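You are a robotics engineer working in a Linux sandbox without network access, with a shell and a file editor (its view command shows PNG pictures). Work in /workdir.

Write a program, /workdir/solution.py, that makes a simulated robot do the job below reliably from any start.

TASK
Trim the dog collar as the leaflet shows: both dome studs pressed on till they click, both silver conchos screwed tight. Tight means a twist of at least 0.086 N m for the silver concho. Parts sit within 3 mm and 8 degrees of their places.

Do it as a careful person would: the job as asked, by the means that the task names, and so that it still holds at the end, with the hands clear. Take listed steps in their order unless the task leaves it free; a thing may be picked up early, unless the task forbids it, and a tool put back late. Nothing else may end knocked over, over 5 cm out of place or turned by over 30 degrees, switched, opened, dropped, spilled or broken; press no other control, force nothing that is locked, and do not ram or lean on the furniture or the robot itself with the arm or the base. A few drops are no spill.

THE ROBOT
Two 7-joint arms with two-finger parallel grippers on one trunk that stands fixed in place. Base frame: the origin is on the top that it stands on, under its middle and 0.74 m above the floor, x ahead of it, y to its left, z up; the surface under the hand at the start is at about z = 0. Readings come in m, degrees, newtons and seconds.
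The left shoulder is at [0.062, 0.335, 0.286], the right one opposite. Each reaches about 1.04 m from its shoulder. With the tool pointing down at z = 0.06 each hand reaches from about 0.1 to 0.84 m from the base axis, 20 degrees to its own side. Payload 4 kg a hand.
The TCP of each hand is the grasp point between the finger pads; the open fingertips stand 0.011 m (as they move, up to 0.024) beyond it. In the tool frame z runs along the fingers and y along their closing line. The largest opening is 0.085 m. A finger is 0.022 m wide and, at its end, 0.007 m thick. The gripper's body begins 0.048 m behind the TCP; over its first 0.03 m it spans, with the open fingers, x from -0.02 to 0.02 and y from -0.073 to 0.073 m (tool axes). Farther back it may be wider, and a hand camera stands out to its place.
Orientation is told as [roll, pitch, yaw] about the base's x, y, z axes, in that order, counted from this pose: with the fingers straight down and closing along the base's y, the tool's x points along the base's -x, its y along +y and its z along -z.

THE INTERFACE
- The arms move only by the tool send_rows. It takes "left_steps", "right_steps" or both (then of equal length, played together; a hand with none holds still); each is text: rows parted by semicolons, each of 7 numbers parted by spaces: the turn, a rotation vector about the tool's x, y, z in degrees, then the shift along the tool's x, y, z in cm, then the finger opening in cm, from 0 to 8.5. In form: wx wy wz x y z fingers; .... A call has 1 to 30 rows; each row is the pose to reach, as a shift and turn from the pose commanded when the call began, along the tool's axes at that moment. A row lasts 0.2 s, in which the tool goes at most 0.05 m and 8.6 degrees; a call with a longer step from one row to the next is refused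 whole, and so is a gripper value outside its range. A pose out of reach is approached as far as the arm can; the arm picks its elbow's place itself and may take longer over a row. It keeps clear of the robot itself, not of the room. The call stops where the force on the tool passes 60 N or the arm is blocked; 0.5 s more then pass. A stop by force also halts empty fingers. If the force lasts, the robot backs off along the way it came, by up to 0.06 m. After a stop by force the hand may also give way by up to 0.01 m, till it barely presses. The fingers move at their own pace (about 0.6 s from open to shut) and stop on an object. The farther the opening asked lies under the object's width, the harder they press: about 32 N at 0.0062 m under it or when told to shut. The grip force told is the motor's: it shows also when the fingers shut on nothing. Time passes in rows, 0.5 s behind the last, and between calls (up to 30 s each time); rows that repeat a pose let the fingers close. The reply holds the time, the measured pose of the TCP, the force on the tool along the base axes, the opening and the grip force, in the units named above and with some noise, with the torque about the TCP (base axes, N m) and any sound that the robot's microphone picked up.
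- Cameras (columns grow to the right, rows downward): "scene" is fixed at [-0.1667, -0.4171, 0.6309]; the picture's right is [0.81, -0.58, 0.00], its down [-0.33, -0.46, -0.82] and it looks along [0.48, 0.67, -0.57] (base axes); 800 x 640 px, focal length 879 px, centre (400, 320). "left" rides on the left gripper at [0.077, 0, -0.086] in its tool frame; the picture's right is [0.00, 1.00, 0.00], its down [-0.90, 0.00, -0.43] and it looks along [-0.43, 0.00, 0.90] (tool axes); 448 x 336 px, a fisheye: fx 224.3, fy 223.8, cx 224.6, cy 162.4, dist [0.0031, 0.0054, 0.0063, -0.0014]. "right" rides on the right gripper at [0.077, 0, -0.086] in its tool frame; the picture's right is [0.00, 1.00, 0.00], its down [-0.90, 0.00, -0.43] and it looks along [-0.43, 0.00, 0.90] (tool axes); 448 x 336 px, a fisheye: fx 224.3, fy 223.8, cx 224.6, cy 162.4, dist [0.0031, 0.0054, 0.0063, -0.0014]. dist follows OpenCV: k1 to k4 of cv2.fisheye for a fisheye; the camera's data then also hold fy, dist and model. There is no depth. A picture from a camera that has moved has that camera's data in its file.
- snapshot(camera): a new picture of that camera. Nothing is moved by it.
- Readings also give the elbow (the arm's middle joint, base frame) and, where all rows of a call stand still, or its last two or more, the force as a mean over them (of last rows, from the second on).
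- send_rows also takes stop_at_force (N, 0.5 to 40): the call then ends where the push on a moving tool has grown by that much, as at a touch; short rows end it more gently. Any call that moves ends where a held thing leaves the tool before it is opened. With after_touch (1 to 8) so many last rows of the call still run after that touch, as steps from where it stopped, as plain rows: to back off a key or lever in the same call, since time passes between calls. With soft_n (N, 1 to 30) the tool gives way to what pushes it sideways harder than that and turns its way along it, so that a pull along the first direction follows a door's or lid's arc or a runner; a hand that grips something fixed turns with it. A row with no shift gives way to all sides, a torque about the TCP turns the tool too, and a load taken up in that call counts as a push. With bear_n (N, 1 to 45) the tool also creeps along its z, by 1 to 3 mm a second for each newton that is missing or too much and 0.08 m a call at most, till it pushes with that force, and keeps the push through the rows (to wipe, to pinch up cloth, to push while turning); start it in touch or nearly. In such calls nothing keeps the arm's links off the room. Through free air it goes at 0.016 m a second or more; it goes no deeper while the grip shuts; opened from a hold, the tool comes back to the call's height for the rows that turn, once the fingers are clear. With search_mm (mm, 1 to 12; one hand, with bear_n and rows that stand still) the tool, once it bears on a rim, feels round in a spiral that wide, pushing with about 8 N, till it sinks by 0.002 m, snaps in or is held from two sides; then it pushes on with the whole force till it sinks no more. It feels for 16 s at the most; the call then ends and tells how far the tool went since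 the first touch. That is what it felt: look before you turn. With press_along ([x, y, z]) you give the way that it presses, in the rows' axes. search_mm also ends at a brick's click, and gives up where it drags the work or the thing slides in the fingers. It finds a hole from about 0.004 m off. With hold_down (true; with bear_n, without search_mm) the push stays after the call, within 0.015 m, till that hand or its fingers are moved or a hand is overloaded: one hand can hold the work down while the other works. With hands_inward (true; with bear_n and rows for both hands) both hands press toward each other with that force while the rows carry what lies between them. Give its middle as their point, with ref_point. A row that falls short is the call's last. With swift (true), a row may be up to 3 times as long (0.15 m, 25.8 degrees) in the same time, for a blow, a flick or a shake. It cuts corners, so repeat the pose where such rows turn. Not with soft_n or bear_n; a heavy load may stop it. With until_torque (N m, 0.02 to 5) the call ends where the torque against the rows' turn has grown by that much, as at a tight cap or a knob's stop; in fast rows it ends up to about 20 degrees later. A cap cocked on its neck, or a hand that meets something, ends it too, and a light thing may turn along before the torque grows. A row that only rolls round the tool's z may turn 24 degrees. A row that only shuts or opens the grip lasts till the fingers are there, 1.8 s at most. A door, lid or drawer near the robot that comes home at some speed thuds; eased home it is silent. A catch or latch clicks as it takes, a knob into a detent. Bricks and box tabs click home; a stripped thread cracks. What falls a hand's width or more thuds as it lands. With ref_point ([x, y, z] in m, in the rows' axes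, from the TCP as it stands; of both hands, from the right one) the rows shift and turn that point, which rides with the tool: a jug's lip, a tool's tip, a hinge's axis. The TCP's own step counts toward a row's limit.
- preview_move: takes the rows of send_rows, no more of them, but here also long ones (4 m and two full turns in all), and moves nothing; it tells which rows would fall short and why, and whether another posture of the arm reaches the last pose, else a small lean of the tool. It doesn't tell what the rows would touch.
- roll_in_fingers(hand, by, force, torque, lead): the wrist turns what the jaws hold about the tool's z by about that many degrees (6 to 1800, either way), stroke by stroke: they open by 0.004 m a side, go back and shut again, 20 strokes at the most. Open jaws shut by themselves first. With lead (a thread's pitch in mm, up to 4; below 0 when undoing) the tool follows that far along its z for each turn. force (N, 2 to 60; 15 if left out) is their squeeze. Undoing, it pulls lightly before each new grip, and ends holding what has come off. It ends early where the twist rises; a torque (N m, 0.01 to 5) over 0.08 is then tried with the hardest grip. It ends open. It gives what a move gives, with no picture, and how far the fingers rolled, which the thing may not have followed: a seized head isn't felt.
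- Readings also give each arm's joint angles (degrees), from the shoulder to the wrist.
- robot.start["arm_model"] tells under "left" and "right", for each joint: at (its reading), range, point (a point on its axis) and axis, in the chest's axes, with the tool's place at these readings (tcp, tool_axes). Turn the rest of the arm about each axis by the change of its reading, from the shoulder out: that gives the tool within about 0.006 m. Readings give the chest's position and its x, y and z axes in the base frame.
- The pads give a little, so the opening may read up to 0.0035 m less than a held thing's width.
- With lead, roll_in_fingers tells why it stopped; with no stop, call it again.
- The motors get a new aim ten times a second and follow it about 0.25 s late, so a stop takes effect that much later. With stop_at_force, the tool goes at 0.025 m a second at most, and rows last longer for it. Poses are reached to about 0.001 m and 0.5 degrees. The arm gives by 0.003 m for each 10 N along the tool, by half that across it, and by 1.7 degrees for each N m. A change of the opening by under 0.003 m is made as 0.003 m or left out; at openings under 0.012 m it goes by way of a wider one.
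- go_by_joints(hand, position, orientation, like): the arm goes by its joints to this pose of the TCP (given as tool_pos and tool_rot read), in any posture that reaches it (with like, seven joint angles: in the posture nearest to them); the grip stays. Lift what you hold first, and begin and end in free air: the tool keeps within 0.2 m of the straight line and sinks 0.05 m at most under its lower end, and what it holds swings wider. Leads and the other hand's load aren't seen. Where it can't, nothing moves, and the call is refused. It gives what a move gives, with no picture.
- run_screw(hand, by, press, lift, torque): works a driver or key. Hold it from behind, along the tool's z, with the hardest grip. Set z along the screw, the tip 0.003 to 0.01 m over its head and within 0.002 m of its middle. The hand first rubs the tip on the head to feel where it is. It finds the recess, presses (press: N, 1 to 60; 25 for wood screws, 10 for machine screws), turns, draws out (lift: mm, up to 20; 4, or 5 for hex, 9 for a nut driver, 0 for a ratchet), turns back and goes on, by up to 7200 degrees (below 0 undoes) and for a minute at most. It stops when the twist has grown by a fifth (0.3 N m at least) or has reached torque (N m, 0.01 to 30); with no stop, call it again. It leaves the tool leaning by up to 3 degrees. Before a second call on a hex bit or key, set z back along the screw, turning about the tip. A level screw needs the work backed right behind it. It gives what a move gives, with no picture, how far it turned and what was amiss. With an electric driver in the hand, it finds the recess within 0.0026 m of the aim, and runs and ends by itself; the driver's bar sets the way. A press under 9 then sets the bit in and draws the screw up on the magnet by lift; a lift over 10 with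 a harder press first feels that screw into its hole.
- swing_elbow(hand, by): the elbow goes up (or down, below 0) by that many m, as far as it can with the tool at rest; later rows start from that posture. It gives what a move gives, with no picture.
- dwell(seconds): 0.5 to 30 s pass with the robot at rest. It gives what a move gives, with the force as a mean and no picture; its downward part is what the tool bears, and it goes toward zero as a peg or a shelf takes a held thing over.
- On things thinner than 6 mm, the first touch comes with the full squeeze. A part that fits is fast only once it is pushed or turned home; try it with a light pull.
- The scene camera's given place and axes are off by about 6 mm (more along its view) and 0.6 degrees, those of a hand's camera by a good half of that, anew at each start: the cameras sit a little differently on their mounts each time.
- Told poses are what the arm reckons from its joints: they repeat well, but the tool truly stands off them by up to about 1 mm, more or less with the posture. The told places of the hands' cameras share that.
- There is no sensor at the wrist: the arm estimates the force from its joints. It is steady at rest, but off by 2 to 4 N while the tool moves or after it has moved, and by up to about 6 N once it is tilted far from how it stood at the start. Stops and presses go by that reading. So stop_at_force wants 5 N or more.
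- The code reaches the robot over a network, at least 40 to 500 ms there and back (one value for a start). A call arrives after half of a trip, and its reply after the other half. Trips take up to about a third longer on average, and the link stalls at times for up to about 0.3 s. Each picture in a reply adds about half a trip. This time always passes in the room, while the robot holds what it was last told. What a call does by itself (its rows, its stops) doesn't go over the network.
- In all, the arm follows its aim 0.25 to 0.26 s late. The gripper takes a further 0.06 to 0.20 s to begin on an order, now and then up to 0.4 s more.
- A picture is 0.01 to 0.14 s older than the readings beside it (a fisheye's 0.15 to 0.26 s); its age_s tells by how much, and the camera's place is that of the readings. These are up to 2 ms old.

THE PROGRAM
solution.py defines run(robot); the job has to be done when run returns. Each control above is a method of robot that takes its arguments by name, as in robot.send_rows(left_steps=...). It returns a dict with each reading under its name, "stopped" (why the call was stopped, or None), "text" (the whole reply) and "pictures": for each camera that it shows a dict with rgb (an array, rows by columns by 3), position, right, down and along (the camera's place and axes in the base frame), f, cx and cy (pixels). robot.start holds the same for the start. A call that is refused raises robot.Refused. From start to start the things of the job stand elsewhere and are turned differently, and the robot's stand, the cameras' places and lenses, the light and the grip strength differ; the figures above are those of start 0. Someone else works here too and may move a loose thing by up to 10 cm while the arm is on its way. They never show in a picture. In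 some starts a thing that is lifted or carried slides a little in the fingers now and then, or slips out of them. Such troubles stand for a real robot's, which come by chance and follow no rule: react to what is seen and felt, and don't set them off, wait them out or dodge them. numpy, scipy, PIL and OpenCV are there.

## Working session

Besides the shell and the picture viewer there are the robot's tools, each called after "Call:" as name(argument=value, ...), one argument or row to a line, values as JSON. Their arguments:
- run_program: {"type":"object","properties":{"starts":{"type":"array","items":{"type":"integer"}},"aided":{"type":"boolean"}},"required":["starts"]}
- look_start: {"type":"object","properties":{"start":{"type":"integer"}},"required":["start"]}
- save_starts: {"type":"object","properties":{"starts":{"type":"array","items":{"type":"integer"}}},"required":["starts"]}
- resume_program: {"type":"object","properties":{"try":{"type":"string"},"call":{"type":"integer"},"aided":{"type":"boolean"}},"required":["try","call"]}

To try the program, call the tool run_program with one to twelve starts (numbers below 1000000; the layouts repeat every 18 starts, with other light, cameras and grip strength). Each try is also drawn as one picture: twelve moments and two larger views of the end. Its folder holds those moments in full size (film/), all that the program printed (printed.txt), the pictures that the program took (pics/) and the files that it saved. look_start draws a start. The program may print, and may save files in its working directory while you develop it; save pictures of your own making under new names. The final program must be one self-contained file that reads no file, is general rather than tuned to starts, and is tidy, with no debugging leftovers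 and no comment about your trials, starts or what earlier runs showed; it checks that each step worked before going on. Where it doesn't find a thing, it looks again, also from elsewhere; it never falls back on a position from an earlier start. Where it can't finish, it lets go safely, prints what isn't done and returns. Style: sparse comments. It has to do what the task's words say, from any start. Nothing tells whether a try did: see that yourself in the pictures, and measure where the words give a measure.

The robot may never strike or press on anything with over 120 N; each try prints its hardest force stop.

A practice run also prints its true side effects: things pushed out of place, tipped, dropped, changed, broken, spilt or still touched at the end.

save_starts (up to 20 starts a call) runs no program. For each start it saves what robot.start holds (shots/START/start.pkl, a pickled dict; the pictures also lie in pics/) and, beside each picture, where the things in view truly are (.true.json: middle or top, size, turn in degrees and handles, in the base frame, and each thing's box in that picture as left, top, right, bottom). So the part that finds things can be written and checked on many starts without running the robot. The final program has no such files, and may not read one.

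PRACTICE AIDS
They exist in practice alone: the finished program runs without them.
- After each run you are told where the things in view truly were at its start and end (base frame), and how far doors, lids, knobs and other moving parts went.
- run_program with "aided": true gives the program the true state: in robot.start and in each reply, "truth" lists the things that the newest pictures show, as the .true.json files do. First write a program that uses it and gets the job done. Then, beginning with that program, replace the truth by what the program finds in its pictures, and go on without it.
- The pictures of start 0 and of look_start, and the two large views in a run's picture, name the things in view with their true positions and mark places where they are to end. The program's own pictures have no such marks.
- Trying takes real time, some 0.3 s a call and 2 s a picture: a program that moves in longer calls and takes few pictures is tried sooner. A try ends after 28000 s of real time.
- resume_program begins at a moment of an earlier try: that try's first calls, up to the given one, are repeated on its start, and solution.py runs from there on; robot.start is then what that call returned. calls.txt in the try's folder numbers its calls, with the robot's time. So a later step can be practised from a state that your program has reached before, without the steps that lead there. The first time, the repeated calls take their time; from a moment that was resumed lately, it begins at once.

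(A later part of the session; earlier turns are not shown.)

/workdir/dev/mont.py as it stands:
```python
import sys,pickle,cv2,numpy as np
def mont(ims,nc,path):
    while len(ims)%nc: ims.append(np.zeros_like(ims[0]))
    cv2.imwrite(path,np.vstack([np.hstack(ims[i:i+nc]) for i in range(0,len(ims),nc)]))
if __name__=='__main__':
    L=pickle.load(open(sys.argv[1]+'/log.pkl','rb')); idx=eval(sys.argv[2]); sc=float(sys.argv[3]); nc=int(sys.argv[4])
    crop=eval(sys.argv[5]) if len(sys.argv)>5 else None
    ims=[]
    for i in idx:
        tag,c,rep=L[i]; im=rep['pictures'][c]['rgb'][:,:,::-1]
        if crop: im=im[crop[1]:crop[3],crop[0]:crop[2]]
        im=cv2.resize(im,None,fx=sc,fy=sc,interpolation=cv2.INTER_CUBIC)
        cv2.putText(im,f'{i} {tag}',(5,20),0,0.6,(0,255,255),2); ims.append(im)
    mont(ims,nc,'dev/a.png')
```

```bash
cd /workdir && cat src/c_bench.py
```

```text
LOOK_HEIGHT = 0.092
ORDER = [(PLATE, 0.0), (STUD, BRASS_POST), (STUD, -BRASS_POST), (ROSETTE, STEEL_POST),
         (ROSETTE, -STEEL_POST), (CONCHO, STEEL_POST), (CONCHO, -STEEL_POST)]


@dataclass(eq=False)
class Part:
    """A loose part; level if it rests flat on one surface."""
    kind: Kind
    pose: np.ndarray
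    level: bool = True


class Bench:
    """What lies where, as the working hand's camera sees it, and where that hand can go."""

    def __init__(self, arm, idle):
        self.arm, self.idle = arm, idle
        self.collar = self.board = None
        self.views, self.fitted, self.loose, self.decoys = [], [], [], []
        self.seen_last, self.back_edge = {}, 0.0

    def room(self, pos, yaw, lean=0.0):
        """By how much a pose stays within the arm's reach and clear of the robot."""
        arm, axes = self.arm, tool_axes(yaw, lean)
        span = np.linalg.norm(pos - WRIST * axes[:, 2] - arm.shoulder)
        camera = pos + axes @ CAMERA_IN_TOOL
        return min(span - 0.265, 0.712 - span, (168 - abs(arm.wrist_turn(pos, yaw, lean))) * MM,
                   distance(pos, self.idle.shoulder) - 0.132, distance(camera, self.idle.shoulder) - 0.105,
                   np.hypot(*pos[:2]) - 0.12, np.hypot(*camera[:2]) - 0.12)

    def least_lean(self, place, yaw):
        """The smallest lean at which the hand reaches place(yaw, lean), or None."""
        leans = sorted(np.arange(-24.0, 37.0, 2.0), key=abs)
        return next((lean for lean in leans if self.room(place(yaw, lean), yaw, lean) > 0), None)

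    def travel(self, pos, yaw, lean=0.0, opening=None):
        """Rise, then move; a wide turn is made at the end that is farther from the leaflet."""
        arm = self.arm
        arm.rise(pos[2])
        if abs(arm.swing(pos, yaw, lean)) > 110:
            if pos[0] > arm.pos[0]:
                arm.go(arm.aim, yaw)
            else:
                arm.go(pos, lean=lean)
        arm.go(pos, yaw, lean, opening)

    def look_down_on(self, point, yaw, opening):
        """A picture with the camera straight over a point."""
        place = lambda yaw, lean: at(point - tool_axes(yaw, lean) @ CAMERA_IN_TOOL, LOOK_HEIGHT)
        for yaw in (yaw, yaw - 20, -90.0, -115.0, -60.0, -140.0, -20.0):
            lean = self.least_lean(place, yaw)
            if lean is not None:
                self.travel(place(yaw, lean), yaw, lean, opening)
                return self.arm.look()
        raise Trouble("that place is out of reach")

    def on_collar(self, x, z=0.0):
        return placed([x * MM, 0.0, z * MM], self.collar)

    def along_collar(self):
        """The yaw that lays the hand along the collar, camera to the left."""
        return self.collar[3] % 180 - 180

    def collar_outlines(self, also=()):
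        outlines = dict(BARE_COLLAR)
        for kind, x in (*self.fitted, *also):
            for post in (-BRASS_POST, BRASS_POST) if kind is PLATE else (x,):
                outlines.pop(("post", post), None)
            if kind in (PLATE, ROSETTE):
                outlines[kind.name, x] = (kind.solid + [x * MM, 0, kind.seat * MM], 0)
        return outlines

    def relief(self, grid, without=None):
        """Heights of everything known to stand on the bench."""
        on_collar = [corners for corners, _ in BARE_COLLAR.values()] + [BUCKLE]
        on_collar += [kind.solid + [x * MM, 0, kind.seat * MM] for kind, x in self.fitted]
        return heights(grid, [placed(corners, self.collar) for corners in on_collar]
                       + [placed(corners, self.board) for corners in BOARD_SOLIDS]
                       + [placed(part.kind.solid, part.pose) for part in self.loose if part is not without])

    def free_spot(self, views, near, yaw):
        """The nearest bare stretch of bench with room for a part and the fingers."""
        grid = floor_grid(near, (0.26, 0.26), 0.0, 2 * MM)
        bare = merged(views, grid)["bench"] * (self.relief(grid) == 0)
        cells = grid[match({"bare": bare}, grid, [("bare", -44, 44, 34, 1.0)], yaw) > 0.96]
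        for cell in cells[np.argsort(distance(cells, near))]:
            if cell[0] < self.back_edge - 0.08 and self.room(cell + 0.025 * UP, yaw) > 0.01:
                return cell
        return None

    def survey(self):
        """Find the collar and the board from high up, trying further places if need be."""
        arm, views = self.arm, []
        arm.robot.tag = "survey"  #D
        for x, y in ((0.27, 0.0), (0.29, 0.24), (0.34, 0.12), (0.20, 0.10), (0.30, -0.12)):
            arm.rise(0.15)
            arm.go([x, y, 0.21], -20.0, 0.0, 0.085, step=0.04)
            views.append(arm.look())
            if len(views) < 2:
                continue
            seen_collar, collar = find_bar(views, COLLAR_STENCIL, STRAP_TOP)
            seen_board, board = find_bar(views, BOARD_STENCIL, BOARD_TOP)
            note("survey", seen_collar, collar, seen_board, board)  #D
            if seen_collar > 0.25 and seen_board > 0.3:
                self.collar, self.board = collar, board
                self.back_edge = max(self.back_edge, board[0] + 0.08)
                return views
        raise Trouble("the collar or the board is nowhere to be seen")

    def feel_bench(self, views):
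        """Touch the bench to learn how far off the told height is."""
        arm = self.arm
        spot = self.free_spot(views, 0.5 * (self.collar + self.board), -90.0)
        if spot is None:
            raise Trouble("there is no bare spot on the bench")
        arm.go(at(spot, LOOK_HEIGHT), -90.0, 0.0, 0.022)
        error = arm.feel(0.0, 0.006, 0.005)
        arm.rise(LOOK_HEIGHT)
        note("bench", spot, error * 1e3)  #D
        if abs(error) > 3.5 * MM:
            raise Trouble("the bench is not where it should be")
        arm.shift_heights(-error, views)

    def close_views(self):
        middle = at(0.6 * self.collar + 0.4 * self.board, 0.0)
        middle[0] = min(middle[0], self.back_edge - 0.11)
        middle[1] = min(middle[1], self.arm.shoulder[1] + 0.52)
        self.arm.robot.tag = "cal"  #D
        views = []
        for shift, yaw, z in ((0.09, -45, 0.12), (0.09, -130, 0.095), (0.0, -195, 0.12), (0.0, -90, 0.095),
                              (-0.08, -150, 0.13), (-0.08, -215, 0.095), (-0.08, -60, 0.13), (0.0, -10, 0.095)):
            pos = middle + [0.0, shift, z]
            if self.room(pos, yaw) > 0:
                self.arm.go(pos, yaw, 0.0, 0.06)
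                views.append(self.arm.look())
        return views

    def tell_ends_apart(self, views):
        turned_round = np.r_[self.on_collar(26.0), self.collar[3] + 180]
        fits = [[fit_collar(view, self.collar_outlines(), pose, 4 * MM) for view in views]
                for pose in (self.collar, turned_round)]
        note("ends", [round(float(np.mean([f.quality() for f in fs])), 2) for fs in fits])  #D
        best = max(fits, key=lambda group: np.mean([fit.quality() for fit in group]))
        self.collar = np.median([fit.pose for fit in best], axis=0) * [1, 1, 0, 1]

    def look_round(self):
        """Find everything anew; the first time, this also calibrates the hand and its camera."""
        arm = self.arm
        high = self.survey()
        if not arm.offset.any():
            self.feel_bench(high)
        close = self.close_views()
        if len(close) < 4:
            raise Trouble("the collar is out of reach")
        self.tell_ends_apart(close)
        mount, (self.collar, self.board), error = calibrate(
            high + close, [(self.collar_outlines(), self.collar), (BOARD, self.board)], arm.mount)
        strays = [fit_collar(view, self.collar_outlines(), self.collar).pose - self.collar for view in close]
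        strays += [Fit(view, BOARD, self.board).refine((12, 2), [0.02, 0.02, 0, 2]).pose - self.board for view in high]
        note("mount", mount[:3], np.degrees(mount[3:]) / 1e3, error, self.collar, self.board, np.abs(strays).max(0))  #D
        if error > 0.35 or sum(np.hypot(*stray[:2]) > 4 * MM for stray in strays) > 1:
            raise Trouble("the pictures do not agree")
        arm.mount, self.views = mount, high + close
        self.fitted = [(kind, x) for kind, x in self.fitted if kind in (STUD, CONCHO) or self.shows(kind, x)]
        self.list_parts()

    def shows(self, kind, x):
        grid = floor_grid(self.on_collar(x), (0.012 + kind.width * MM / 4,) * 2, (kind.seat + kind.height) * MM, MM)
        return merged(self.views, grid)[kind.colour].mean() > 0.1

    def list_parts(self):
        """Parts on their pegs first; those still missing are sought all over the bench."""
        self.loose = []
        for x in BOARD_PLACES:
            place = placed([x, 0, 0], self.board)
            grids = {kind: floor_grid(place, (0.055, 0.055), (PEDESTAL_TOP + kind.face) * MM, MM) for kind in KINDS}
            found = {kind: scan(merged(self.views, grid), grid, part_stencil(kind), [self.board[3]],
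                                distance(grid, place) < 8 * MM) for kind, grid in grids.items()}
            kind = max(found, key=lambda k: found[k][0] - 0.4 * (k is CONCHO))
            note("place", x, kind.name, found[kind][0])  #D
            if found[kind][0] > 0.55:
                self.add(kind, np.r_[at(found[kind][1], PEDESTAL_TOP * MM), self.board[3]])
        for kind in KINDS:
            wanted = [item for item in ORDER if item[0] is kind and item not in self.fitted]
            for _ in range(len(wanted) - sum(part.kind is kind for part in self.loose)):
                self.seek(kind)

    def seek(self, kind):
        taken = [(part.pose, 0.02) for part in self.loose if part.kind is kind]
        taken += [(self.on_collar(x), kind.width * MM / 2) for k, x in self.fitted if k is kind]
        taken += [(pose, 0.012) for k, pose in self.decoys if k is kind]
        best = (0.0, None)
        for foot in (2.0, 12.0):
            grid = floor_grid((0.3, 0.18), (0.26, 0.44), (foot + kind.face) * MM, 1.5 * MM)
            weight = (grid[..., 0] < self.back_edge) * (1 - distance(grid, self.seen_last.get(kind, self.board)))
            for pose, radius in taken:
                weight *= distance(grid, pose) > radius
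            yaws = range(-180, 0, 10) if kind is PLATE else [-90]
            found = scan(merged(self.views, grid), grid, part_stencil(kind), yaws, weight)
            best = max(best, found, key=lambda pair: pair[0])
        note("seek", kind.name, *best)  #D
        if best[0] > 0.2:
            self.add(kind, best[1])

    def add(self, kind, pose):
        """List a part; a plate keeps the way round that it last had."""
        pose = np.array(pose, float)
        if kind is PLATE and abs(wrap(pose[3] - self.seen_last.get(kind, self.board)[3])) > 90:
            pose[3] += 180
        self.loose.append(Part(kind, pose))
        self.rest(self.loose[-1])

    def rest(self, part):
        """Set a part's height by what lies under it."""
        places = placed(BOARD_PLACES[:, None] * [1, 0, 0], self.board)
        if distance(places, part.pose).min() < 6 * MM:
            part.pose[2], part.level = PEDESTAL_TOP * MM, True
            return
        grid = floor_grid(part.pose, (0.04, 0.04), 0.0, MM)
        under = self.relief(grid, part)[heights(grid, [placed(part.kind.solid, part.pose)]) > 0]
        part.pose[2], part.level = np.median(under), np.ptp(under) < MM

    def examine(self, part, yaw, opening):
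        """Measure a loose part from straight above."""
        self.arm.robot.tag = "look " + part.kind.name  #D
        self.seen_last[part.kind] = part.pose
        for _ in range(2):
            view = self.look_down_on(part.pose[:3], yaw, opening)
            for radius in (0.025, 0.004):
                pose = measure_part(view, part.kind, part.pose, radius)
                if pose is None:
                    self.decoys.append((part.kind, part.pose))
                    raise Trouble(f"the {part.kind.name} is not where it was seen")
                part.pose = self.seen_last[part.kind] = pose
                self.rest(part)
            if distance(view.place, part.pose) < 0.012:
                break

    def look_at_place(self, kind, x):
        """Measure the collar from over a place; True if such a part lies there."""
        self.arm.robot.tag = "place " + kind.name  #D
        view = self.look_down_on(self.on_collar(x), self.along_collar(), 0.06)
        pose = measure_part(view, kind, np.r_[self.on_collar(x, kind.seat), self.collar[3]], 0.006)
        outlines = self.collar_outlines([] if pose is None else [(kind, x)])
        fit = fit_collar(view, outlines, self.collar)
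        near = [name for name in outlines if name == "strap" or abs(name[1] - x) < 55]
        overall, fit.pose[2] = fit.quality(), 0.0
        fit.refine((3, 0), [3 * MM, 3 * MM, 0.0, 1.0], near)
        note("aim", x, overall, {k: round(float(v), 2) for k, v in fit.support.items()}, fit.pose - self.collar)  #D
        beneath = [share for name, share in fit.support.items() if name[0] != "post"]
        if overall < 0.5 or len(fit.found) < 2 or min(beneath, default=0) < 0.5:
            raise Trouble("the collar is not as it was")
        self.collar = fit.pose
        return pose is not None and distance(pose, self.on_collar(x)) < 2.5 * MM
```

```bash
cd /workdir && cat src/d_job.py src/dbg.py
```

```text
@dataclass
class Hold:
    """A part in the fingers: the middle of its foot in the tool's axes, and its yaw from the tool's."""
    kind: Kind
    foot: np.ndarray
    lean: float
    twist: float


class Job:
    def __init__(self, robot):
        self.arm, self.idle = Arm(robot, "right"), Arm(robot, "left")
        self.bench = Bench(self.arm, self.idle)
        self.hold = None

    def choose(self, kind, x):
        """The loose part that lies on the same side as its place."""
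        parts = [part for part in self.bench.loose if part.kind is kind]
        if not parts:
            self.bench.decoys.clear()
            raise Trouble(f"no {kind.name} is to be seen")
        side = np.sign(self.bench.on_collar(x)[1] - self.bench.collar[1])
        return max(parts, key=lambda part: side * part.pose[1])

    def plan_grip(self, part):
        """Place, yaw and lean at which the fingers get lowest beside a part."""
        bench, kind = self.bench, part.kind
        grid = floor_grid(part.pose, (0.05, 0.05), 0.0, 0.5 * MM)
        relief, plans = bench.relief(grid, part), []
        if kind is PLATE:
            best = part.pose[3] + bench.along_collar() - bench.collar[3]
            options = [(best + turn, shift) for turn in (0, 180) for shift in (0, 6, -6, 12, -12)]
        else:
            options = [(bench.board[3] + turn, 0) for turn in (0, 15, -15, 30, -30, 45, 60, 75, 90, 105, 120, 135)]
        for rank, (yaw, shift) in enumerate(options):
            middle = part.pose[:3] + shift * MM * heading(yaw)
            along, across = (abs((grid - middle) @ heading(yaw + a)) / MM for a in (0, 90))
            floor = relief[(along < 12) & (across > kind.width / 2) & (across < kind.width / 2 + 14.5)].max()
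            wanted = part.pose[2] + kind.tips * MM if part.level else 0.0
            reach = finger_reach(kind.width * MM)
            place = lambda yaw, lean: (at(middle, max(wanted, floor + 0.011 * abs(np.sin(np.radians(lean)))))
                                       - reach * tool_axes(yaw, lean)[:, 2])
            lean = bench.least_lean(place, yaw)
            if lean is not None and middle[0] - 0.12 * heading(yaw)[0] < bench.back_edge:
                plans.append((max(wanted, floor) / MM + 0.1 * (rank + abs(lean)), place(yaw, lean), wrap(yaw), lean))
        if not plans:
            raise Trouble(f"the {kind.name} is out of reach")
        return min(plans, key=lambda plan: plan[0])[1:]

    def pick(self, part):
        arm, bench, kind = self.arm, self.bench, part.kind
        opening = (kind.width + 13) * MM
        bench.examine(part, self.plan_grip(part)[1], opening)
        place, yaw, lean = self.plan_grip(part)
        bench.travel(at(place, LOOK_HEIGHT), yaw, lean)
        arm.go(at(place, 0.066))
        arm.robot.tag = "hover " + kind.name  #D
        check = fit_part(arm.look(), kind, part.pose, 6 if part.level else 12)
        note("hover", yaw, lean, part.level, check.quality(), check.pose - part.pose)  #D
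        if check.quality() < 0.5 or distance(check.pose, part.pose) > (3 if part.level else 9) * MM:
            raise Trouble(f"the {kind.name} has been moved")
        arm.settle(place + 4 * MM * UP, yaw, lean, 0.4 * MM)
        arm.lower(arm.pos[2] - place[2])
        arm.fingers(kind.width * MM + 5 * MM)
        foot = arm.axes.T @ (part.pose[:3] - arm.pos) * [1, 0, 1]
        arm.fingers(0.0)
        note("grip", foot, arm.width, arm.grip, arm.pos - place)  #D
        if abs(arm.width - kind.width * MM) > 2 * MM:
            raise Trouble(f"the {kind.name} is not in the fingers")
        self.hold = Hold(kind, foot, lean, part.pose[3] - yaw)
        bench.loose.remove(part)
        arm.lower(-0.005)

    def foot(self):
        return self.arm.pos + self.arm.axes @ self.hold.foot

    def carry(self, point, yaw):
        """Bring the held part over a point, just clear of what stands on the way."""
        arm, hold = self.arm, self.hold
        goal = point - tool_axes(yaw, hold.lean) @ hold.foot
        grid = floor_grid((arm.pos + goal) / 2, abs(arm.pos - goal)[:2] / 2 + 0.05, 0.0, 2 * MM)
        highest = max(self.bench.relief(grid)[distance(grid, self.foot(), point) < 0.045].max(), 0.02)
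        height = arm.pos[2] + highest + 4 * MM - min(arm.tips(), self.foot()[2])
        self.bench.travel(at(goal, max(height, arm.pos[2])), yaw, hold.lean)

    def let_go(self, margin=6.0):
        width, self.hold = self.hold.kind.width, None
        self.arm.fingers((width + margin) * MM)
        self.arm.lower(-0.012)
        self.arm.rise(LOOK_HEIGHT)

    def set_down(self):
        """Lay the held part on the bare bench."""
        arm, bench, hold = self.arm, self.bench, self.hold
        arm.rise(0.05)
        arm.robot.tag = "spot"  #D
        view = arm.look()
        view.hide(placed(hold.kind.solid, np.r_[self.foot(), arm.yaw]))
        spot = bench.free_spot([view], self.foot(), arm.yaw)
        if spot is None:
            spot = bench.free_spot(bench.views, self.foot(), arm.yaw)
        if spot is not None:
            self.carry(spot, arm.yaw)
        floor = bench.relief(floor_grid(self.foot(), (0.025, 0.025), 0.0, MM)).max()
        arm.lower(min(arm.tips(), self.foot()[2]) - floor, step=2.5 * MM)
        note("set down", spot, self.foot(), arm.tips())  #D
        bench.seen_last[hold.kind] = np.r_[self.foot(), arm.yaw + hold.twist]
        self.let_go(8.0)
        bench.add(hold.kind, bench.seen_last[hold.kind])

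    def bring_over(self, x):
        """Carry the part over its post and see that neither has shifted; gives the hand's yaw."""
        arm, bench, hold = self.arm, self.bench, self.hold
        yaw = bench.along_collar()
        if hold.kind is PLATE and bench.room(bench.on_collar(x, 35), bench.collar[3] - hold.twist, hold.lean) > 0:
            yaw = wrap(bench.collar[3] - hold.twist)
        self.carry(bench.on_collar(x), yaw)
        arm.robot.tag = "over " + hold.kind.name  #D
        view, pose = arm.look(), np.r_[self.foot(), arm.yaw]
        held = fit_part(view, hold.kind, pose)
        slid = (arm.axes.T @ (held.pose - pose)[:3])[0]
        view.hide(placed(hold.kind.solid, held.pose))
        collar = fit_collar(view, bench.collar_outlines(), bench.collar)
        note("over", held.quality(), slid * 1e3, collar.quality(), collar.pose - bench.collar, tr(hold.kind.name, pose, arm))  #D
        if collar.support.get("strap", 0) < 0.5 or distance(collar.pose, bench.collar) > 3 * MM:
            raise Trouble("the collar has been moved")
        if abs(slid) > 3 * MM:
            raise Trouble(f"the {hold.kind.name} has slid in the fingers")
        return yaw

    def find_post(self, x, yaw):
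        """Lower the part onto its post, trying round about while it meets the post's top."""
        arm, hold, kind = self.arm, self.hold, self.hold.kind
        goal = self.bench.on_collar(x, kind.post_top + 2.5) - tool_axes(yaw, hold.lean) @ hold.foot
        rings = [(0.0, 0)] + [(1.2, a) for a in (0, 180, 90, 270)] + [(2.1, a) for a in (0, 180, 55, 235, 125, 305)]
        for radius, angle in rings:
            arm.settle(goal + radius * MM * heading(yaw + angle), yaw, hold.lean)
            miss = arm.axes.T @ (arm.pos - goal)  #D
            arm.lower(self.foot()[2] - (kind.post_top - 3.3) * MM, step=MM)
            depth = kind.post_top - self.foot()[2] / MM
            note("probe", kind.name, miss[:2], "depth", depth, arm.force / 1e3, arm.heard)  #D
            if depth > (0.4 if kind is CONCHO else 1.8):
                return
            arm.lower(-0.007)
            if depth < -1.5:
                break
        raise Trouble(f"the {kind.name} does not go onto its post")

    def press_until_click(self):
        arm = self.arm
        clicked = lambda: any("snap" in line or "click" in line for line in arm.heard)
        for force in (20, 32, 45):
            if not clicked():
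                arm.bear(force)
                note("bear", force, arm.pos, arm.force / 1e3, arm.heard)  #D
        arm.lower(arm.aim[2] - arm.pos[2] + MM, step=3 * MM)
        return clicked()

    def put_on(self, x):
        """Set the held part on its place; True if it is fast there."""
        arm, kind = self.arm, self.hold.kind
        yaw = self.bring_over(x)
        arm.heard.clear()
        self.find_post(x, yaw)
        fast = kind is STUD and self.press_until_click()
        if kind in (PLATE, ROSETTE):
            floor = STRAP_TOP * MM * (kind is PLATE)
            arm.lower(max(0.0, min(arm.tips() - floor, self.foot()[2] - kind.seat * MM) - MM))
        self.bench.seen_last[kind] = np.r_[self.foot(), arm.yaw + self.hold.twist]
        self.let_go()
        return fast

    def press_home(self, kind, x):
        """Press on a part with the fingertips and feel that it lies on its seat."""
        arm, bench = self.arm, self.bench
        top = (kind.seat + kind.height) * MM
        bench.travel(at(bench.on_collar(x), LOOK_HEIGHT), bench.along_collar(), 0.0, 0.013 * (kind is ROSETTE))
        arm.heard.clear()
        proud = arm.feel(top, 0.011, 0.003)
        if kind is STUD and 0.8 * MM < proud < 3.5 * MM:
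            proud = 0.0 if self.press_until_click() else arm.tips() - top
        note("home", kind.name, proud * 1e3)  #D
        arm.rise(LOOK_HEIGHT)
        if abs(proud) > (0.8 if kind is STUD else 1.5) * MM:
            bench.add(kind, np.r_[bench.on_collar(x), bench.collar[3]])
            bench.loose[-1].level = False
            self.pick(bench.loose[-1])
            raise Trouble(f"the {kind.name} does not lie on its seat")

    def stroke(self, place, yaw, turn, squeeze):
        """Grip the concho, turn it while bearing down, let go and turn back; gives turn and twist."""
        arm = self.arm
        arm.play([(place, tool_axes(yaw), squeeze)] * 3)
        if abs(arm.width - CONCHO.width * MM) > 2.5 * MM:
            raise Trouble("the concho is not in the fingers")
        width = arm.width  #D
        down = place - 4.5 * MM * UP
        angles = np.linspace(0, turn, int(np.ceil(turn / (22 if turn > 30 else 7))) + 1)
        arm.play([(down, tool_axes(yaw - a), squeeze) for a in (0, *angles, turn)], until_torque=0.15)
        turned, twist = (yaw - arm.yaw + 20) % 360 - 20, arm.torque[2]
        note("stroke", f"{turn:.0f} {turned:.0f} T{twist:.2f} w{width*1e3:.1f} g{arm.grip:.0f} F{arm.force[2]:.0f} J3 {arm.joints[2]:.0f}", arm.pos - place, (arm.stopped or "")[:0 if "torque" in (arm.stopped or "") else 60], arm.heard)  #D
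        back = np.linspace(turned, 0, int(abs(turned) / 22) + 2)
        arm.play([(place, tool_axes(yaw - turned), squeeze), (place, tool_axes(yaw - turned), 0.033)]
                 + [(place, tool_axes(yaw - a), 0.033) for a in back])
        return turned, twist

    def screw_tight(self, x):
        arm, bench = self.arm, self.bench
        place = bench.on_collar(x, CONCHO.seat + 1.4) + finger_reach(CONCHO.width * MM) * UP
        middle = arm.azimuth(place) - 180
        yaw = next(a for a in np.arange(middle + 95, middle - 40, -5)
                   if all(bench.room(place, b) > 0 for b in np.arange(a, middle - 40, -10)))
        span = yaw - (middle - 95)
        bench.travel(at(place, LOOK_HEIGHT), yaw, 0.0, 0.036)
        arm.settle(place + 0.012 * UP, yaw, 0.0, 0.5 * MM)
        arm.lower(arm.pos[2] - place[2], step=3 * MM)
        total, idle, tight = 0.0, [], []
        for _ in range(3):  #D
            self.stroke(place, yaw, 20, 0.0205)  #D
        while total < 3200:
            turned, twist = self.stroke(place, yaw, 20 if tight else span, 0.0205)
            total += max(turned, 20)
            rise = twist - np.median(idle + [-0.03, -0.03])
            if tight or rise > 0.1 or turned < span - 15:
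                tight.append(rise)
                if len(tight) > 2 and np.mean(tight[1:]) < 0.05:
                    tight = []
                elif len(tight) > 6:
                    break
            else:
                idle.append(twist)
        note("screwed", total, np.round(idle, 2).tolist(), np.round(tight, 2).tolist())  #D
        arm.rise(LOOK_HEIGHT)
        if not tight:
            raise Trouble("the concho does not get tight")

    def fit(self, kind, x):
        bench = self.bench
        there, fast = bench.look_at_place(kind, x), False
        if not there:
            part = self.choose(kind, x)
            self.pick(part)
            if not part.level:
                self.set_down()
                self.pick(bench.loose[-1])
            fast = self.put_on(x)
            if not (fast or bench.look_at_place(kind, x)):
                raise Trouble(f"the {kind.name} is not on its place")
        if kind is CONCHO:
            self.screw_tight(x)
        elif not fast:
            self.press_home(kind, x)
        bench.fitted.append((kind, x))
        bench.loose = [part for part in bench.loose if distance(part.pose, bench.on_collar(x)) > 6 * MM]
        note("FITTED", kind.name, x, tr(kind.name, bench.on_collar(x)))  #D

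    def free_the_hand(self):
        arm, hold = self.arm, self.hold
        if hold:
            self.bench.seen_last[hold.kind] = np.r_[self.foot(), arm.yaw + hold.twist]
            if arm.width > (hold.kind.width - 4) * MM:
                return self.set_down()
            self.hold = None
        elif arm.width > 3 * MM:
            arm.fingers(min(arm.width + 8 * MM, 0.085))
        arm.rise(LOOK_HEIGHT)

    def undone(self):
        return [item for item in ORDER if item not in self.bench.fitted]

    def work(self):
        self.idle.park()
        setbacks, lost = 0, True
        while self.undone() and setbacks < 7:
            try:
                if lost:
                    self.free_the_hand()
                    self.bench.look_round()
                self.fit(*self.undone()[0])
                setbacks, lost = 0, False
            except (Trouble, self.arm.robot.Refused) as trouble:
                print("Looking again:", trouble)
                note("TROUBLE", trouble)  #D
                setbacks, lost = setbacks + 1, True
                if setbacks > 2: break  #D
        self.free_the_hand()
        self.arm.rise(0.2)


def run(robot):
    robot = Spy(robot); ROBOT.append(robot)  #D
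    job = Job(robot)
    try:
        job.work()
    except (Trouble, robot.Refused) as trouble:
        print("Stopped:", trouble)
    finally:  #D
        dump()  #D
    left = [kind.name for kind, _ in job.undone()]
    print("Not done: " + ", ".join(left) if left else "The collar is trimmed.")

# ---- development logging ----
import pickle as _pk, time as _time
LOG=[]; CALLS=[]; TRUTH={}
class Spy:
    def __init__(s,r): s.r=r; s.start=r.start; s.Refused=r.Refused; s.n=0; s.tag=''; s.truth=r.start.get('truth'); s.t=0
    def __getattr__(s,name):
        f=getattr(s.r,name)
        def g(**kw):
            rep=f(**kw); s.n+=1
            if 'truth' in rep: s.truth=rep['truth']
            if rep.get('time_s'): s.t=rep['time_s']
            CALLS.append((s.n,name,s.tag,kw,{k:v for k,v in rep.items() if k!='pictures'}))
            return rep
        return g
_look=Arm.look
def _l(self):
    pic=self.robot.snapshot(camera=self.side)["pictures"][self.side]
    LOG.append(dict(tag=self.robot.tag,n=self.robot.n,pic=pic,pos=self.pos,axes=self.axes,width=self.width,mount=self.mount.copy(),offset=self.offset.copy(),truth=self.robot.truth,side=self.side))
    return View(pic,self)
Arm.look=_l
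def dump():
    _pk.dump(LOG,open('views.pkl','wb')); _pk.dump(CALLS,open('calls.pkl','wb'))
ROBOT=[]
def _f(v):
    if isinstance(v,np.ndarray):
        w=v*1e3
        if len(v)==4: w[3]=v[3]
        return '['+' '.join(f'{x:.2f}'.rstrip('0').rstrip('.') if abs(x)<10 else f'{x:.1f}' for x in w)+']'
    if isinstance(v,(float,np.floating)): return f'{v:.4f}' if abs(v)<.1 else f'{v:.2f}'
    return str(v)
_NOTES=open('notes.txt','w')
def note(*a):
    r=ROBOT[0]; print(f'#{r.n} v{len(LOG)-1} t{r.t:.0f}',*[_f(v) for v in a],file=_NOTES,flush=True)
def tr(name,p,arm=None):
    T=[t for t in ROBOT[0].truth or [] if t['name'].endswith(name)]
    if not T: return ''
    t=min(T,key=lambda t:np.linalg.norm(np.array(t['centre'][:2])-p[:2]))
    d=np.array([*t['centre'][:2],t['foot_top_z'][0]])-p[:3]*[1,1,arm is not None]
    if arm: d=arm.axes.T@d
    return f"TRUE{_f(d)} y{t['yaw']:.0f} tilt{t['tilt']}"
```

```bash
cd /workdir && ls; ls runs 2>/dev/null | tail -5; d=$(ls -d */022_start0 022_start0 2>/dev/null | head -1); echo $d; cat $d/notes.txt; cat dev/calls.py; cat dev/off.py; cat dev/vm.py
```

```text
build.sh
dev
pics
runs
shots
solution.py
src
start0
020_start0
020_start6
021_start0
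021_start6
022_start0
runs/022_start0
#7 v1 t14 survey 0.59 [186.0 202.0 0 -81.0] 0.51 [380.0 70.0 0 -91.0]
#11 v1 t25 bench [283.0 136.0 0] -0.29
#27 v9 t51 ends [0.44, 0.86]
#27 v9 t51 mount [1.02 -2.4 3.13] [-0.48 -0.26 -0.05] 0.16 [190.3 179.5 0 98.8] [383.7 70.1 0 -90.9] [0.88 0.91 1.72 0.22]
#27 v9 t51 place -0.19 rosette 0.93
#27 v9 t51 place -0.13 concho 0.78
#27 v9 t51 place -0.0745 stud 0.88
#27 v9 t51 place 0.0025 plate 0.98
#27 v9 t51 place 0.0795 stud 0.87
#27 v9 t51 place 0.14 rosette 0.94
#27 v9 t51 place 0.20 concho 1.11
#29 v10 t56 part plate 0.0104 [0.49] [189.7 180.1 4.6 98.9] [-0.59 0.52 0 0.14]
#29 v10 t56 aim 0.0000 0.98 {'strap': 0.91, ('post', -27.0): 1.0, ('post', 27.0): 1.0} [0.54 -0.71 0 0.08]
#33 v11 t66 part plate 0.99 [1.0] [383.1 67.6 17.0 -91.1] [0.38 0.01 0 -0.19]
#33 v11 t66 part plate 0.99 [1.0] [383.1 67.6 17.0 -91.1] [0 -0 0 -0]
#36 v12 t68 hover 88.88 0.0000 True 1.00 [0.41 0.51 0 0]
#41 v12 t75 grip [0.18 0 21.7] 0.0221 31.70 [0.22 0.21 -0]
#47 v13 t87 over 0.84 -1.99 0.96 [0.1 0.97 1.11 -0.14] TRUE[-0.41 0.46 0.5] y99 tilt0
#51 v13 t94 probe plate [0.04 0.02] depth 3.80 [1.1 -0.2 0.2] []
#57 v14 t103 part plate 0.98 [1.0] [189.5 177.6 4.6 98.5] [-1.32 -1.21 0 -0.4]
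#57 v14 t103 aim 0.0000 0.98 {'strap': 0.89, ('plate', 0.0): 1.0} [-1.26 -1.24 0 -0.04]
#60 v14 t109 home plate -0.35
#61 v14 t112 FITTED plate 0.0000 TRUE[1.4 0.41 5] y98 tilt0
#63 v15 t113 part stud 0.12 [0.43] [188.2 207.8 7 98.8] [2.7 3.55 0 0]
#63 v15 t113 aim 27.00 0.98 {'strap': 0.89, ('plate', 0.0): 1.0} [0.13 0.1 0 -0.03]
#65 v16 t116 part stud 0.90 [0.91] [384.5 145.3 17.0 -90.9] [-0.5 1.72 0 0]
#65 v16 t116 part stud 0.90 [0.91] [384.5 145.3 17.0 -90.9] [0.01 -0 0 0]
#68 v17 t118 hover -90.93 0.0000 True 0.97 [-0.06 0.29 0 0]
#75 v17 t129 grip [0.19 -0 25.3] 0.0128 32.10 [0.24 -0.09 -0.17]
#79 v18 t134 over 0.90 -0.80 0.96 [0.12 -0.11 1.34 0.04] TRUE[-0.01 0.07 0.4] y99 tilt0
#82 v18 t139 probe stud [-0.13 0.24] depth 3.60 [-0.1 0.4 0.8] []
#83 v18 t142 bear 20 [186.1 204.8 31.8] [-0.2 -5.7 19.6] ['heard: snap']
#87 v18 t150 FITTED stud 27.00 TRUE[0.39 1.62 7] y99 tilt0
#90 v19 t153 part stud 0.12 [1.0] [198.2 148.9 7 98.8] [4.34 -2.13 0 0]
#90 v19 t153 aim -27.00 0.97 {'strap': 0.9, ('post', -76.0): 1.0, ('plate', 0.0): 1.0} [-0.28 0.34 0 0.21]
#92 v20 t155 part stud 0.91 [0.83] [382.3 -8.69 17.0 -90.9] [0.9 0.72 0 0]
#92 v20 t155 part stud 0.91 [0.83] [382.3 -8.71 17.0 -90.9] [-0 -0.02 0 0]
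#95 v21 t158 hover -90.93 0.0000 True 0.97 [-0.07 0.15 0 0]
#103 v21 t170 grip [-0.66 0 26.4] 0.0128 31.80 [-0.35 0.71 0.93]
#107 v22 t176 over 0.96 -0.89 0.97 [0.18 -0.12 0.65 -0.19] TRUE[-0.13 0.78 -0] y99 tilt0
#112 v22 t184 probe stud [0.07 0.15] depth 2.70 [0.6 -0.4 -0.3] []
#113 v22 t186 bear 20 [194.5 153.7 31.7] [-0.3 -3.7 19.6] []
#114 v22 t189 bear 32 [194.7 154.2 31.5] [-1.3 -7.5 31.3] []
#115 v22 t191 bear 45 [194.7 154.7 31.0] [-2.3 -12.0 44.6] ['heard: snap']
#119 v22 t200 FITTED stud -27.00 TRUE[1.33 2.64 9] y98 tilt0
#122 v23 t203 part rosette 0.0000 [0.53] [179.1 252.4 4.5 99.0] [1.5 -0.65 0 0]
#122 v23 t203 aim 76.00 0.99 {'strap': 0.93, ('post', 76.0): 1.0} [0.17 1.74 0 -0.09]
#124 v24 t205 part rosette 0.91 [1.0] [386.6 263.0 17.0 -90.9] [0.71 0.47 0 0]
#124 v24 t205 part rosette 0.90 [1.0] [386.6 263.0 17.0 -90.9] [0 -0 0 0]
#127 v25 t208 hover -90.93 0.0000 True 0.97 [-0.29 -0.27 0 0]
#132 v25 t215 grip [-0.21 0 20.4] 0.0365 31.80 [0.03 0.28 -0.07]
#136 v26 t220 over 0.80 -1.16 0.99 [0.69 -4.49 0.32 -0.04] TRUE[0.95 0.83 -0.4] y-81 tilt0
#136 v26 t220 TROUBLE the collar has been moved
#140 v27 t226 set down [226.6 294.4 0] [226.4 294.9 3.3] 0.0004
#148 v29 t240 survey 0.40 [186.0 206.0 0 -81.0] 0.65 [380.0 70.0 0 -91.5]
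#164 v37 t267 ends [0.68, 0.97]
#164 v37 t267 mount [1.02 -2.4 3.13] [-0.48 -0.26 -0.05] 0.20 [189.4 179.6 0 98.9] [383.8 70.3 0 -91.0] [1.14 1.21 2.87 0.45]
#164 v37 t267 place -0.19 plate 0.0005
#164 v37 t267 place -0.13 concho 0.79
#164 v37 t267 place -0.0745 stud 0.0018
#164 v37 t267 place 0.0025 plate 0.0003
#164 v37 t267 place 0.0795 stud 0.0044
#164 v37 t267 place 0.14 rosette 0.94
#164 v37 t267 place 0.20 concho 1.11
#164 v37 t267 seek rosette 0.91 [226.5 294.0 6 -90.0]
#166 v38 t273 part rosette 0.0000 [0.64] [178.3 256.3 4.5 98.9] [0.72 1.58 0 0]
#166 v38 t273 aim 76.00 0.99 {'strap': 0.94, ('post', 76.0): 1.0} [0.52 0.25 0 0.02]
#168 v39 t274 part rosette 0.94 [1.0] [226.0 294.8 0 -90.0] [-0.53 0.8 0 0]
#168 v39 t274 part rosette 0.94 [1.0] [226.0 294.8 0 -90.0] [-0.01 0.02 0 0]
#171 v40 t277 hover -90.97 0.0000 True 1.00 [-0.41 -0.05 0 0]
#176 v40 t284 grip [-0.22 -0 22.7] 0.0355 31.60 [0.24 0.38 0.23]
#180 v41 t289 over 0.78 -0.86 0.99 [0.2 -6.18 -1.05 0] TRUE[-0.01 0.42 1.1] y-71 tilt0
#180 v41 t289 TROUBLE the collar has been moved
#184 v42 t295 set down [226.0 294.8 0] [226.4 294.4 1.3] 0.0005
#192 v44 t309 survey 0.39 [186.0 204.0 0 -81.0] 0.65 [380.0 70.0 0 -91.5]
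#208 v52 t336 ends [0.64, 0.98]
#208 v52 t336 mount [1.02 -2.4 3.13] [-0.48 -0.26 -0.05] 0.19 [189.3 179.5 0 98.9] [383.7 70.0 0 -91.0] [1.42 1.34 2.96 0.55]
#208 v52 t336 place -0.19 plate 0.0008
#208 v52 t336 place -0.13 concho 0.85
#208 v52 t336 place -0.0745 stud 0.0021
#208 v52 t336 place 0.0025 plate 0.0002
#208 v52 t336 place 0.0795 stud 0.0068
#208 v52 t336 place 0.14 rosette 0.94
#208 v52 t336 place 0.20 concho 1.11
#208 v52 t336 seek rosette 0.91 [225.0 294.0 6 -90.0]
#210 v53 t342 part rosette 0.0000 [0.62] [178.3 255.3 4.5 98.9] [0.67 0.67 0 0]
#210 v53 t342 aim 76.00 0.99 {'strap': 0.93, ('post', 76.0): 1.0} [0.26 0.31 0 0.09]
#212 v54 t343 part rosette 0.94 [0.98] [224.6 294.6 0 -90.0] [-0.43 0.61 0 0]
#212 v54 t343 part rosette 0.94 [0.98] [224.6 294.6 0 -90.0] [-0 0 0 0]
#215 v55 t346 hover -90.97 0.0000 True 1.00 [0.97 -0.04 0 0]
#220 v55 t353 grip [-0.08 0 23.5] 0.0355 32.00 [-0.27 0.09 0.23]
#224 v56 t358 over 0.78 -0.98 0.95 [1.13 -7.29 -0.74 -0.06] TRUE[0.64 0.78 -0.2] y-62 tilt0
#224 v56 t358 TROUBLE the collar has been moved
#228 v57 t364 set down [226.4 294.5 0] [226.1 294.4 -0] 0.0001
import sys,pickle,numpy as np
C=pickle.load(open(f'/workdir/runs/{sys.argv[1]}/calls.pkl','rb'))
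a,b=int(sys.argv[2]),int(sys.argv[3])
for n,name,tag,kw,r in C:
    if a<=n<=b:
        if name=='snapshot': print(n,'snap',tag); continue
        rows=kw.get('right_steps','').split(';')
        last=' '.join(f'{float(v):.2f}' for v in rows[-1].split()) if rows[0] else ''
        print(n,f"t{r['time_s']:.0f}",name[:4],len(rows),last,{k:v for k,v in kw.items() if k not in('right_steps','press_along')},'->',np.round(np.array(r['right_tool_pos'])*1e3,1),r['right_tool_rot'],'F',r['right_force'],'Tz',r['right_torque'][2],'w',r['right_gripper_width'],r['stopped'] or '')
import sys,pickle,types,time
sys.path.insert(0,'/workdir/dev')
from mont import mont
exec(open('/workdir/src/a_motion.py').read()); exec(open('/workdir/src/b_vision.py').read())
note=lambda *a:None
np.set_printoptions(precision=2,suppress=True,linewidth=170)
def views(run,mount=None):
    L=pickle.load(open(f'/workdir/runs/{run}/views.pkl','rb')); out=[]
    for l in L:
        v=View(l['pic'],types.SimpleNamespace(offset=l.get('offset',np.zeros(3)),pos=l['pos'],axes=l['axes'],width=l['width'],mount=l['mount'] if mount is None else mount)); v.tag=l['tag']; v.truth=l['truth']; v.rgb=l['pic']['rgb']; v.n=l['n']; out.append(v)
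    return out
def draw(fit,sc=2):
    v=fit.view; im=cv2.resize(v.rgb[:,:,::-1],None,fx=sc,fy=sc,interpolation=cv2.INTER_CUBIC)
    m=cv2.resize(v.clear,None,fx=sc,fy=sc,interpolation=cv2.INTER_NEAREST); im[m<.5,0]=120
    for name,(c,s) in fit.solids.items():
        P,_=v.outline(placed(c,fit.pose))
        for p in v.project(P): cv2.circle(im,tuple(np.round((p+.5)*sc-.5).astype(int)),0,(0,0,255),-1)
    for l,n,uv,_ in fit.found:
        for p in uv: cv2.circle(im,tuple(np.round((p+.5)*sc-.5).astype(int)),0,(0,255,0),-1)
    return im
def mm(p): return np.r_[np.array(p[:3])*1e3,p[3:]]
import sys,pickle,cv2,numpy as np
sys.path.insert(0,'/workdir/dev')
from mont import mont
if __name__=='__main__':
    ims=[]
    sc=float(sys.argv[3]); nc=int(sys.argv[4]); crop=eval(sys.argv[5]) if len(sys.argv)>5 else None
    for r in sys.argv[1].split(','):
        L=pickle.load(open(f'/workdir/runs/{r}/views.pkl','rb'))
        sel=eval(sys.argv[2],{'L':L,'n':len(L)})
        for i in sel:
            im=L[i]['pic']['rgb'][:,:,::-1]
            if crop: im=im[crop[1]:crop[3],crop[0]:crop[2]]
            im=cv2.resize(im,None,fx=sc,fy=sc,interpolation=cv2.INTER_CUBIC if sc>=1 else cv2.INTER_AREA)
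            cv2.putText(im,f"{i} {L[i]['tag']}",(3,14),0,0.45,(0,255,255),1); ims.append(im)
    mont(ims,nc,'/workdir/dev/a.png')
```

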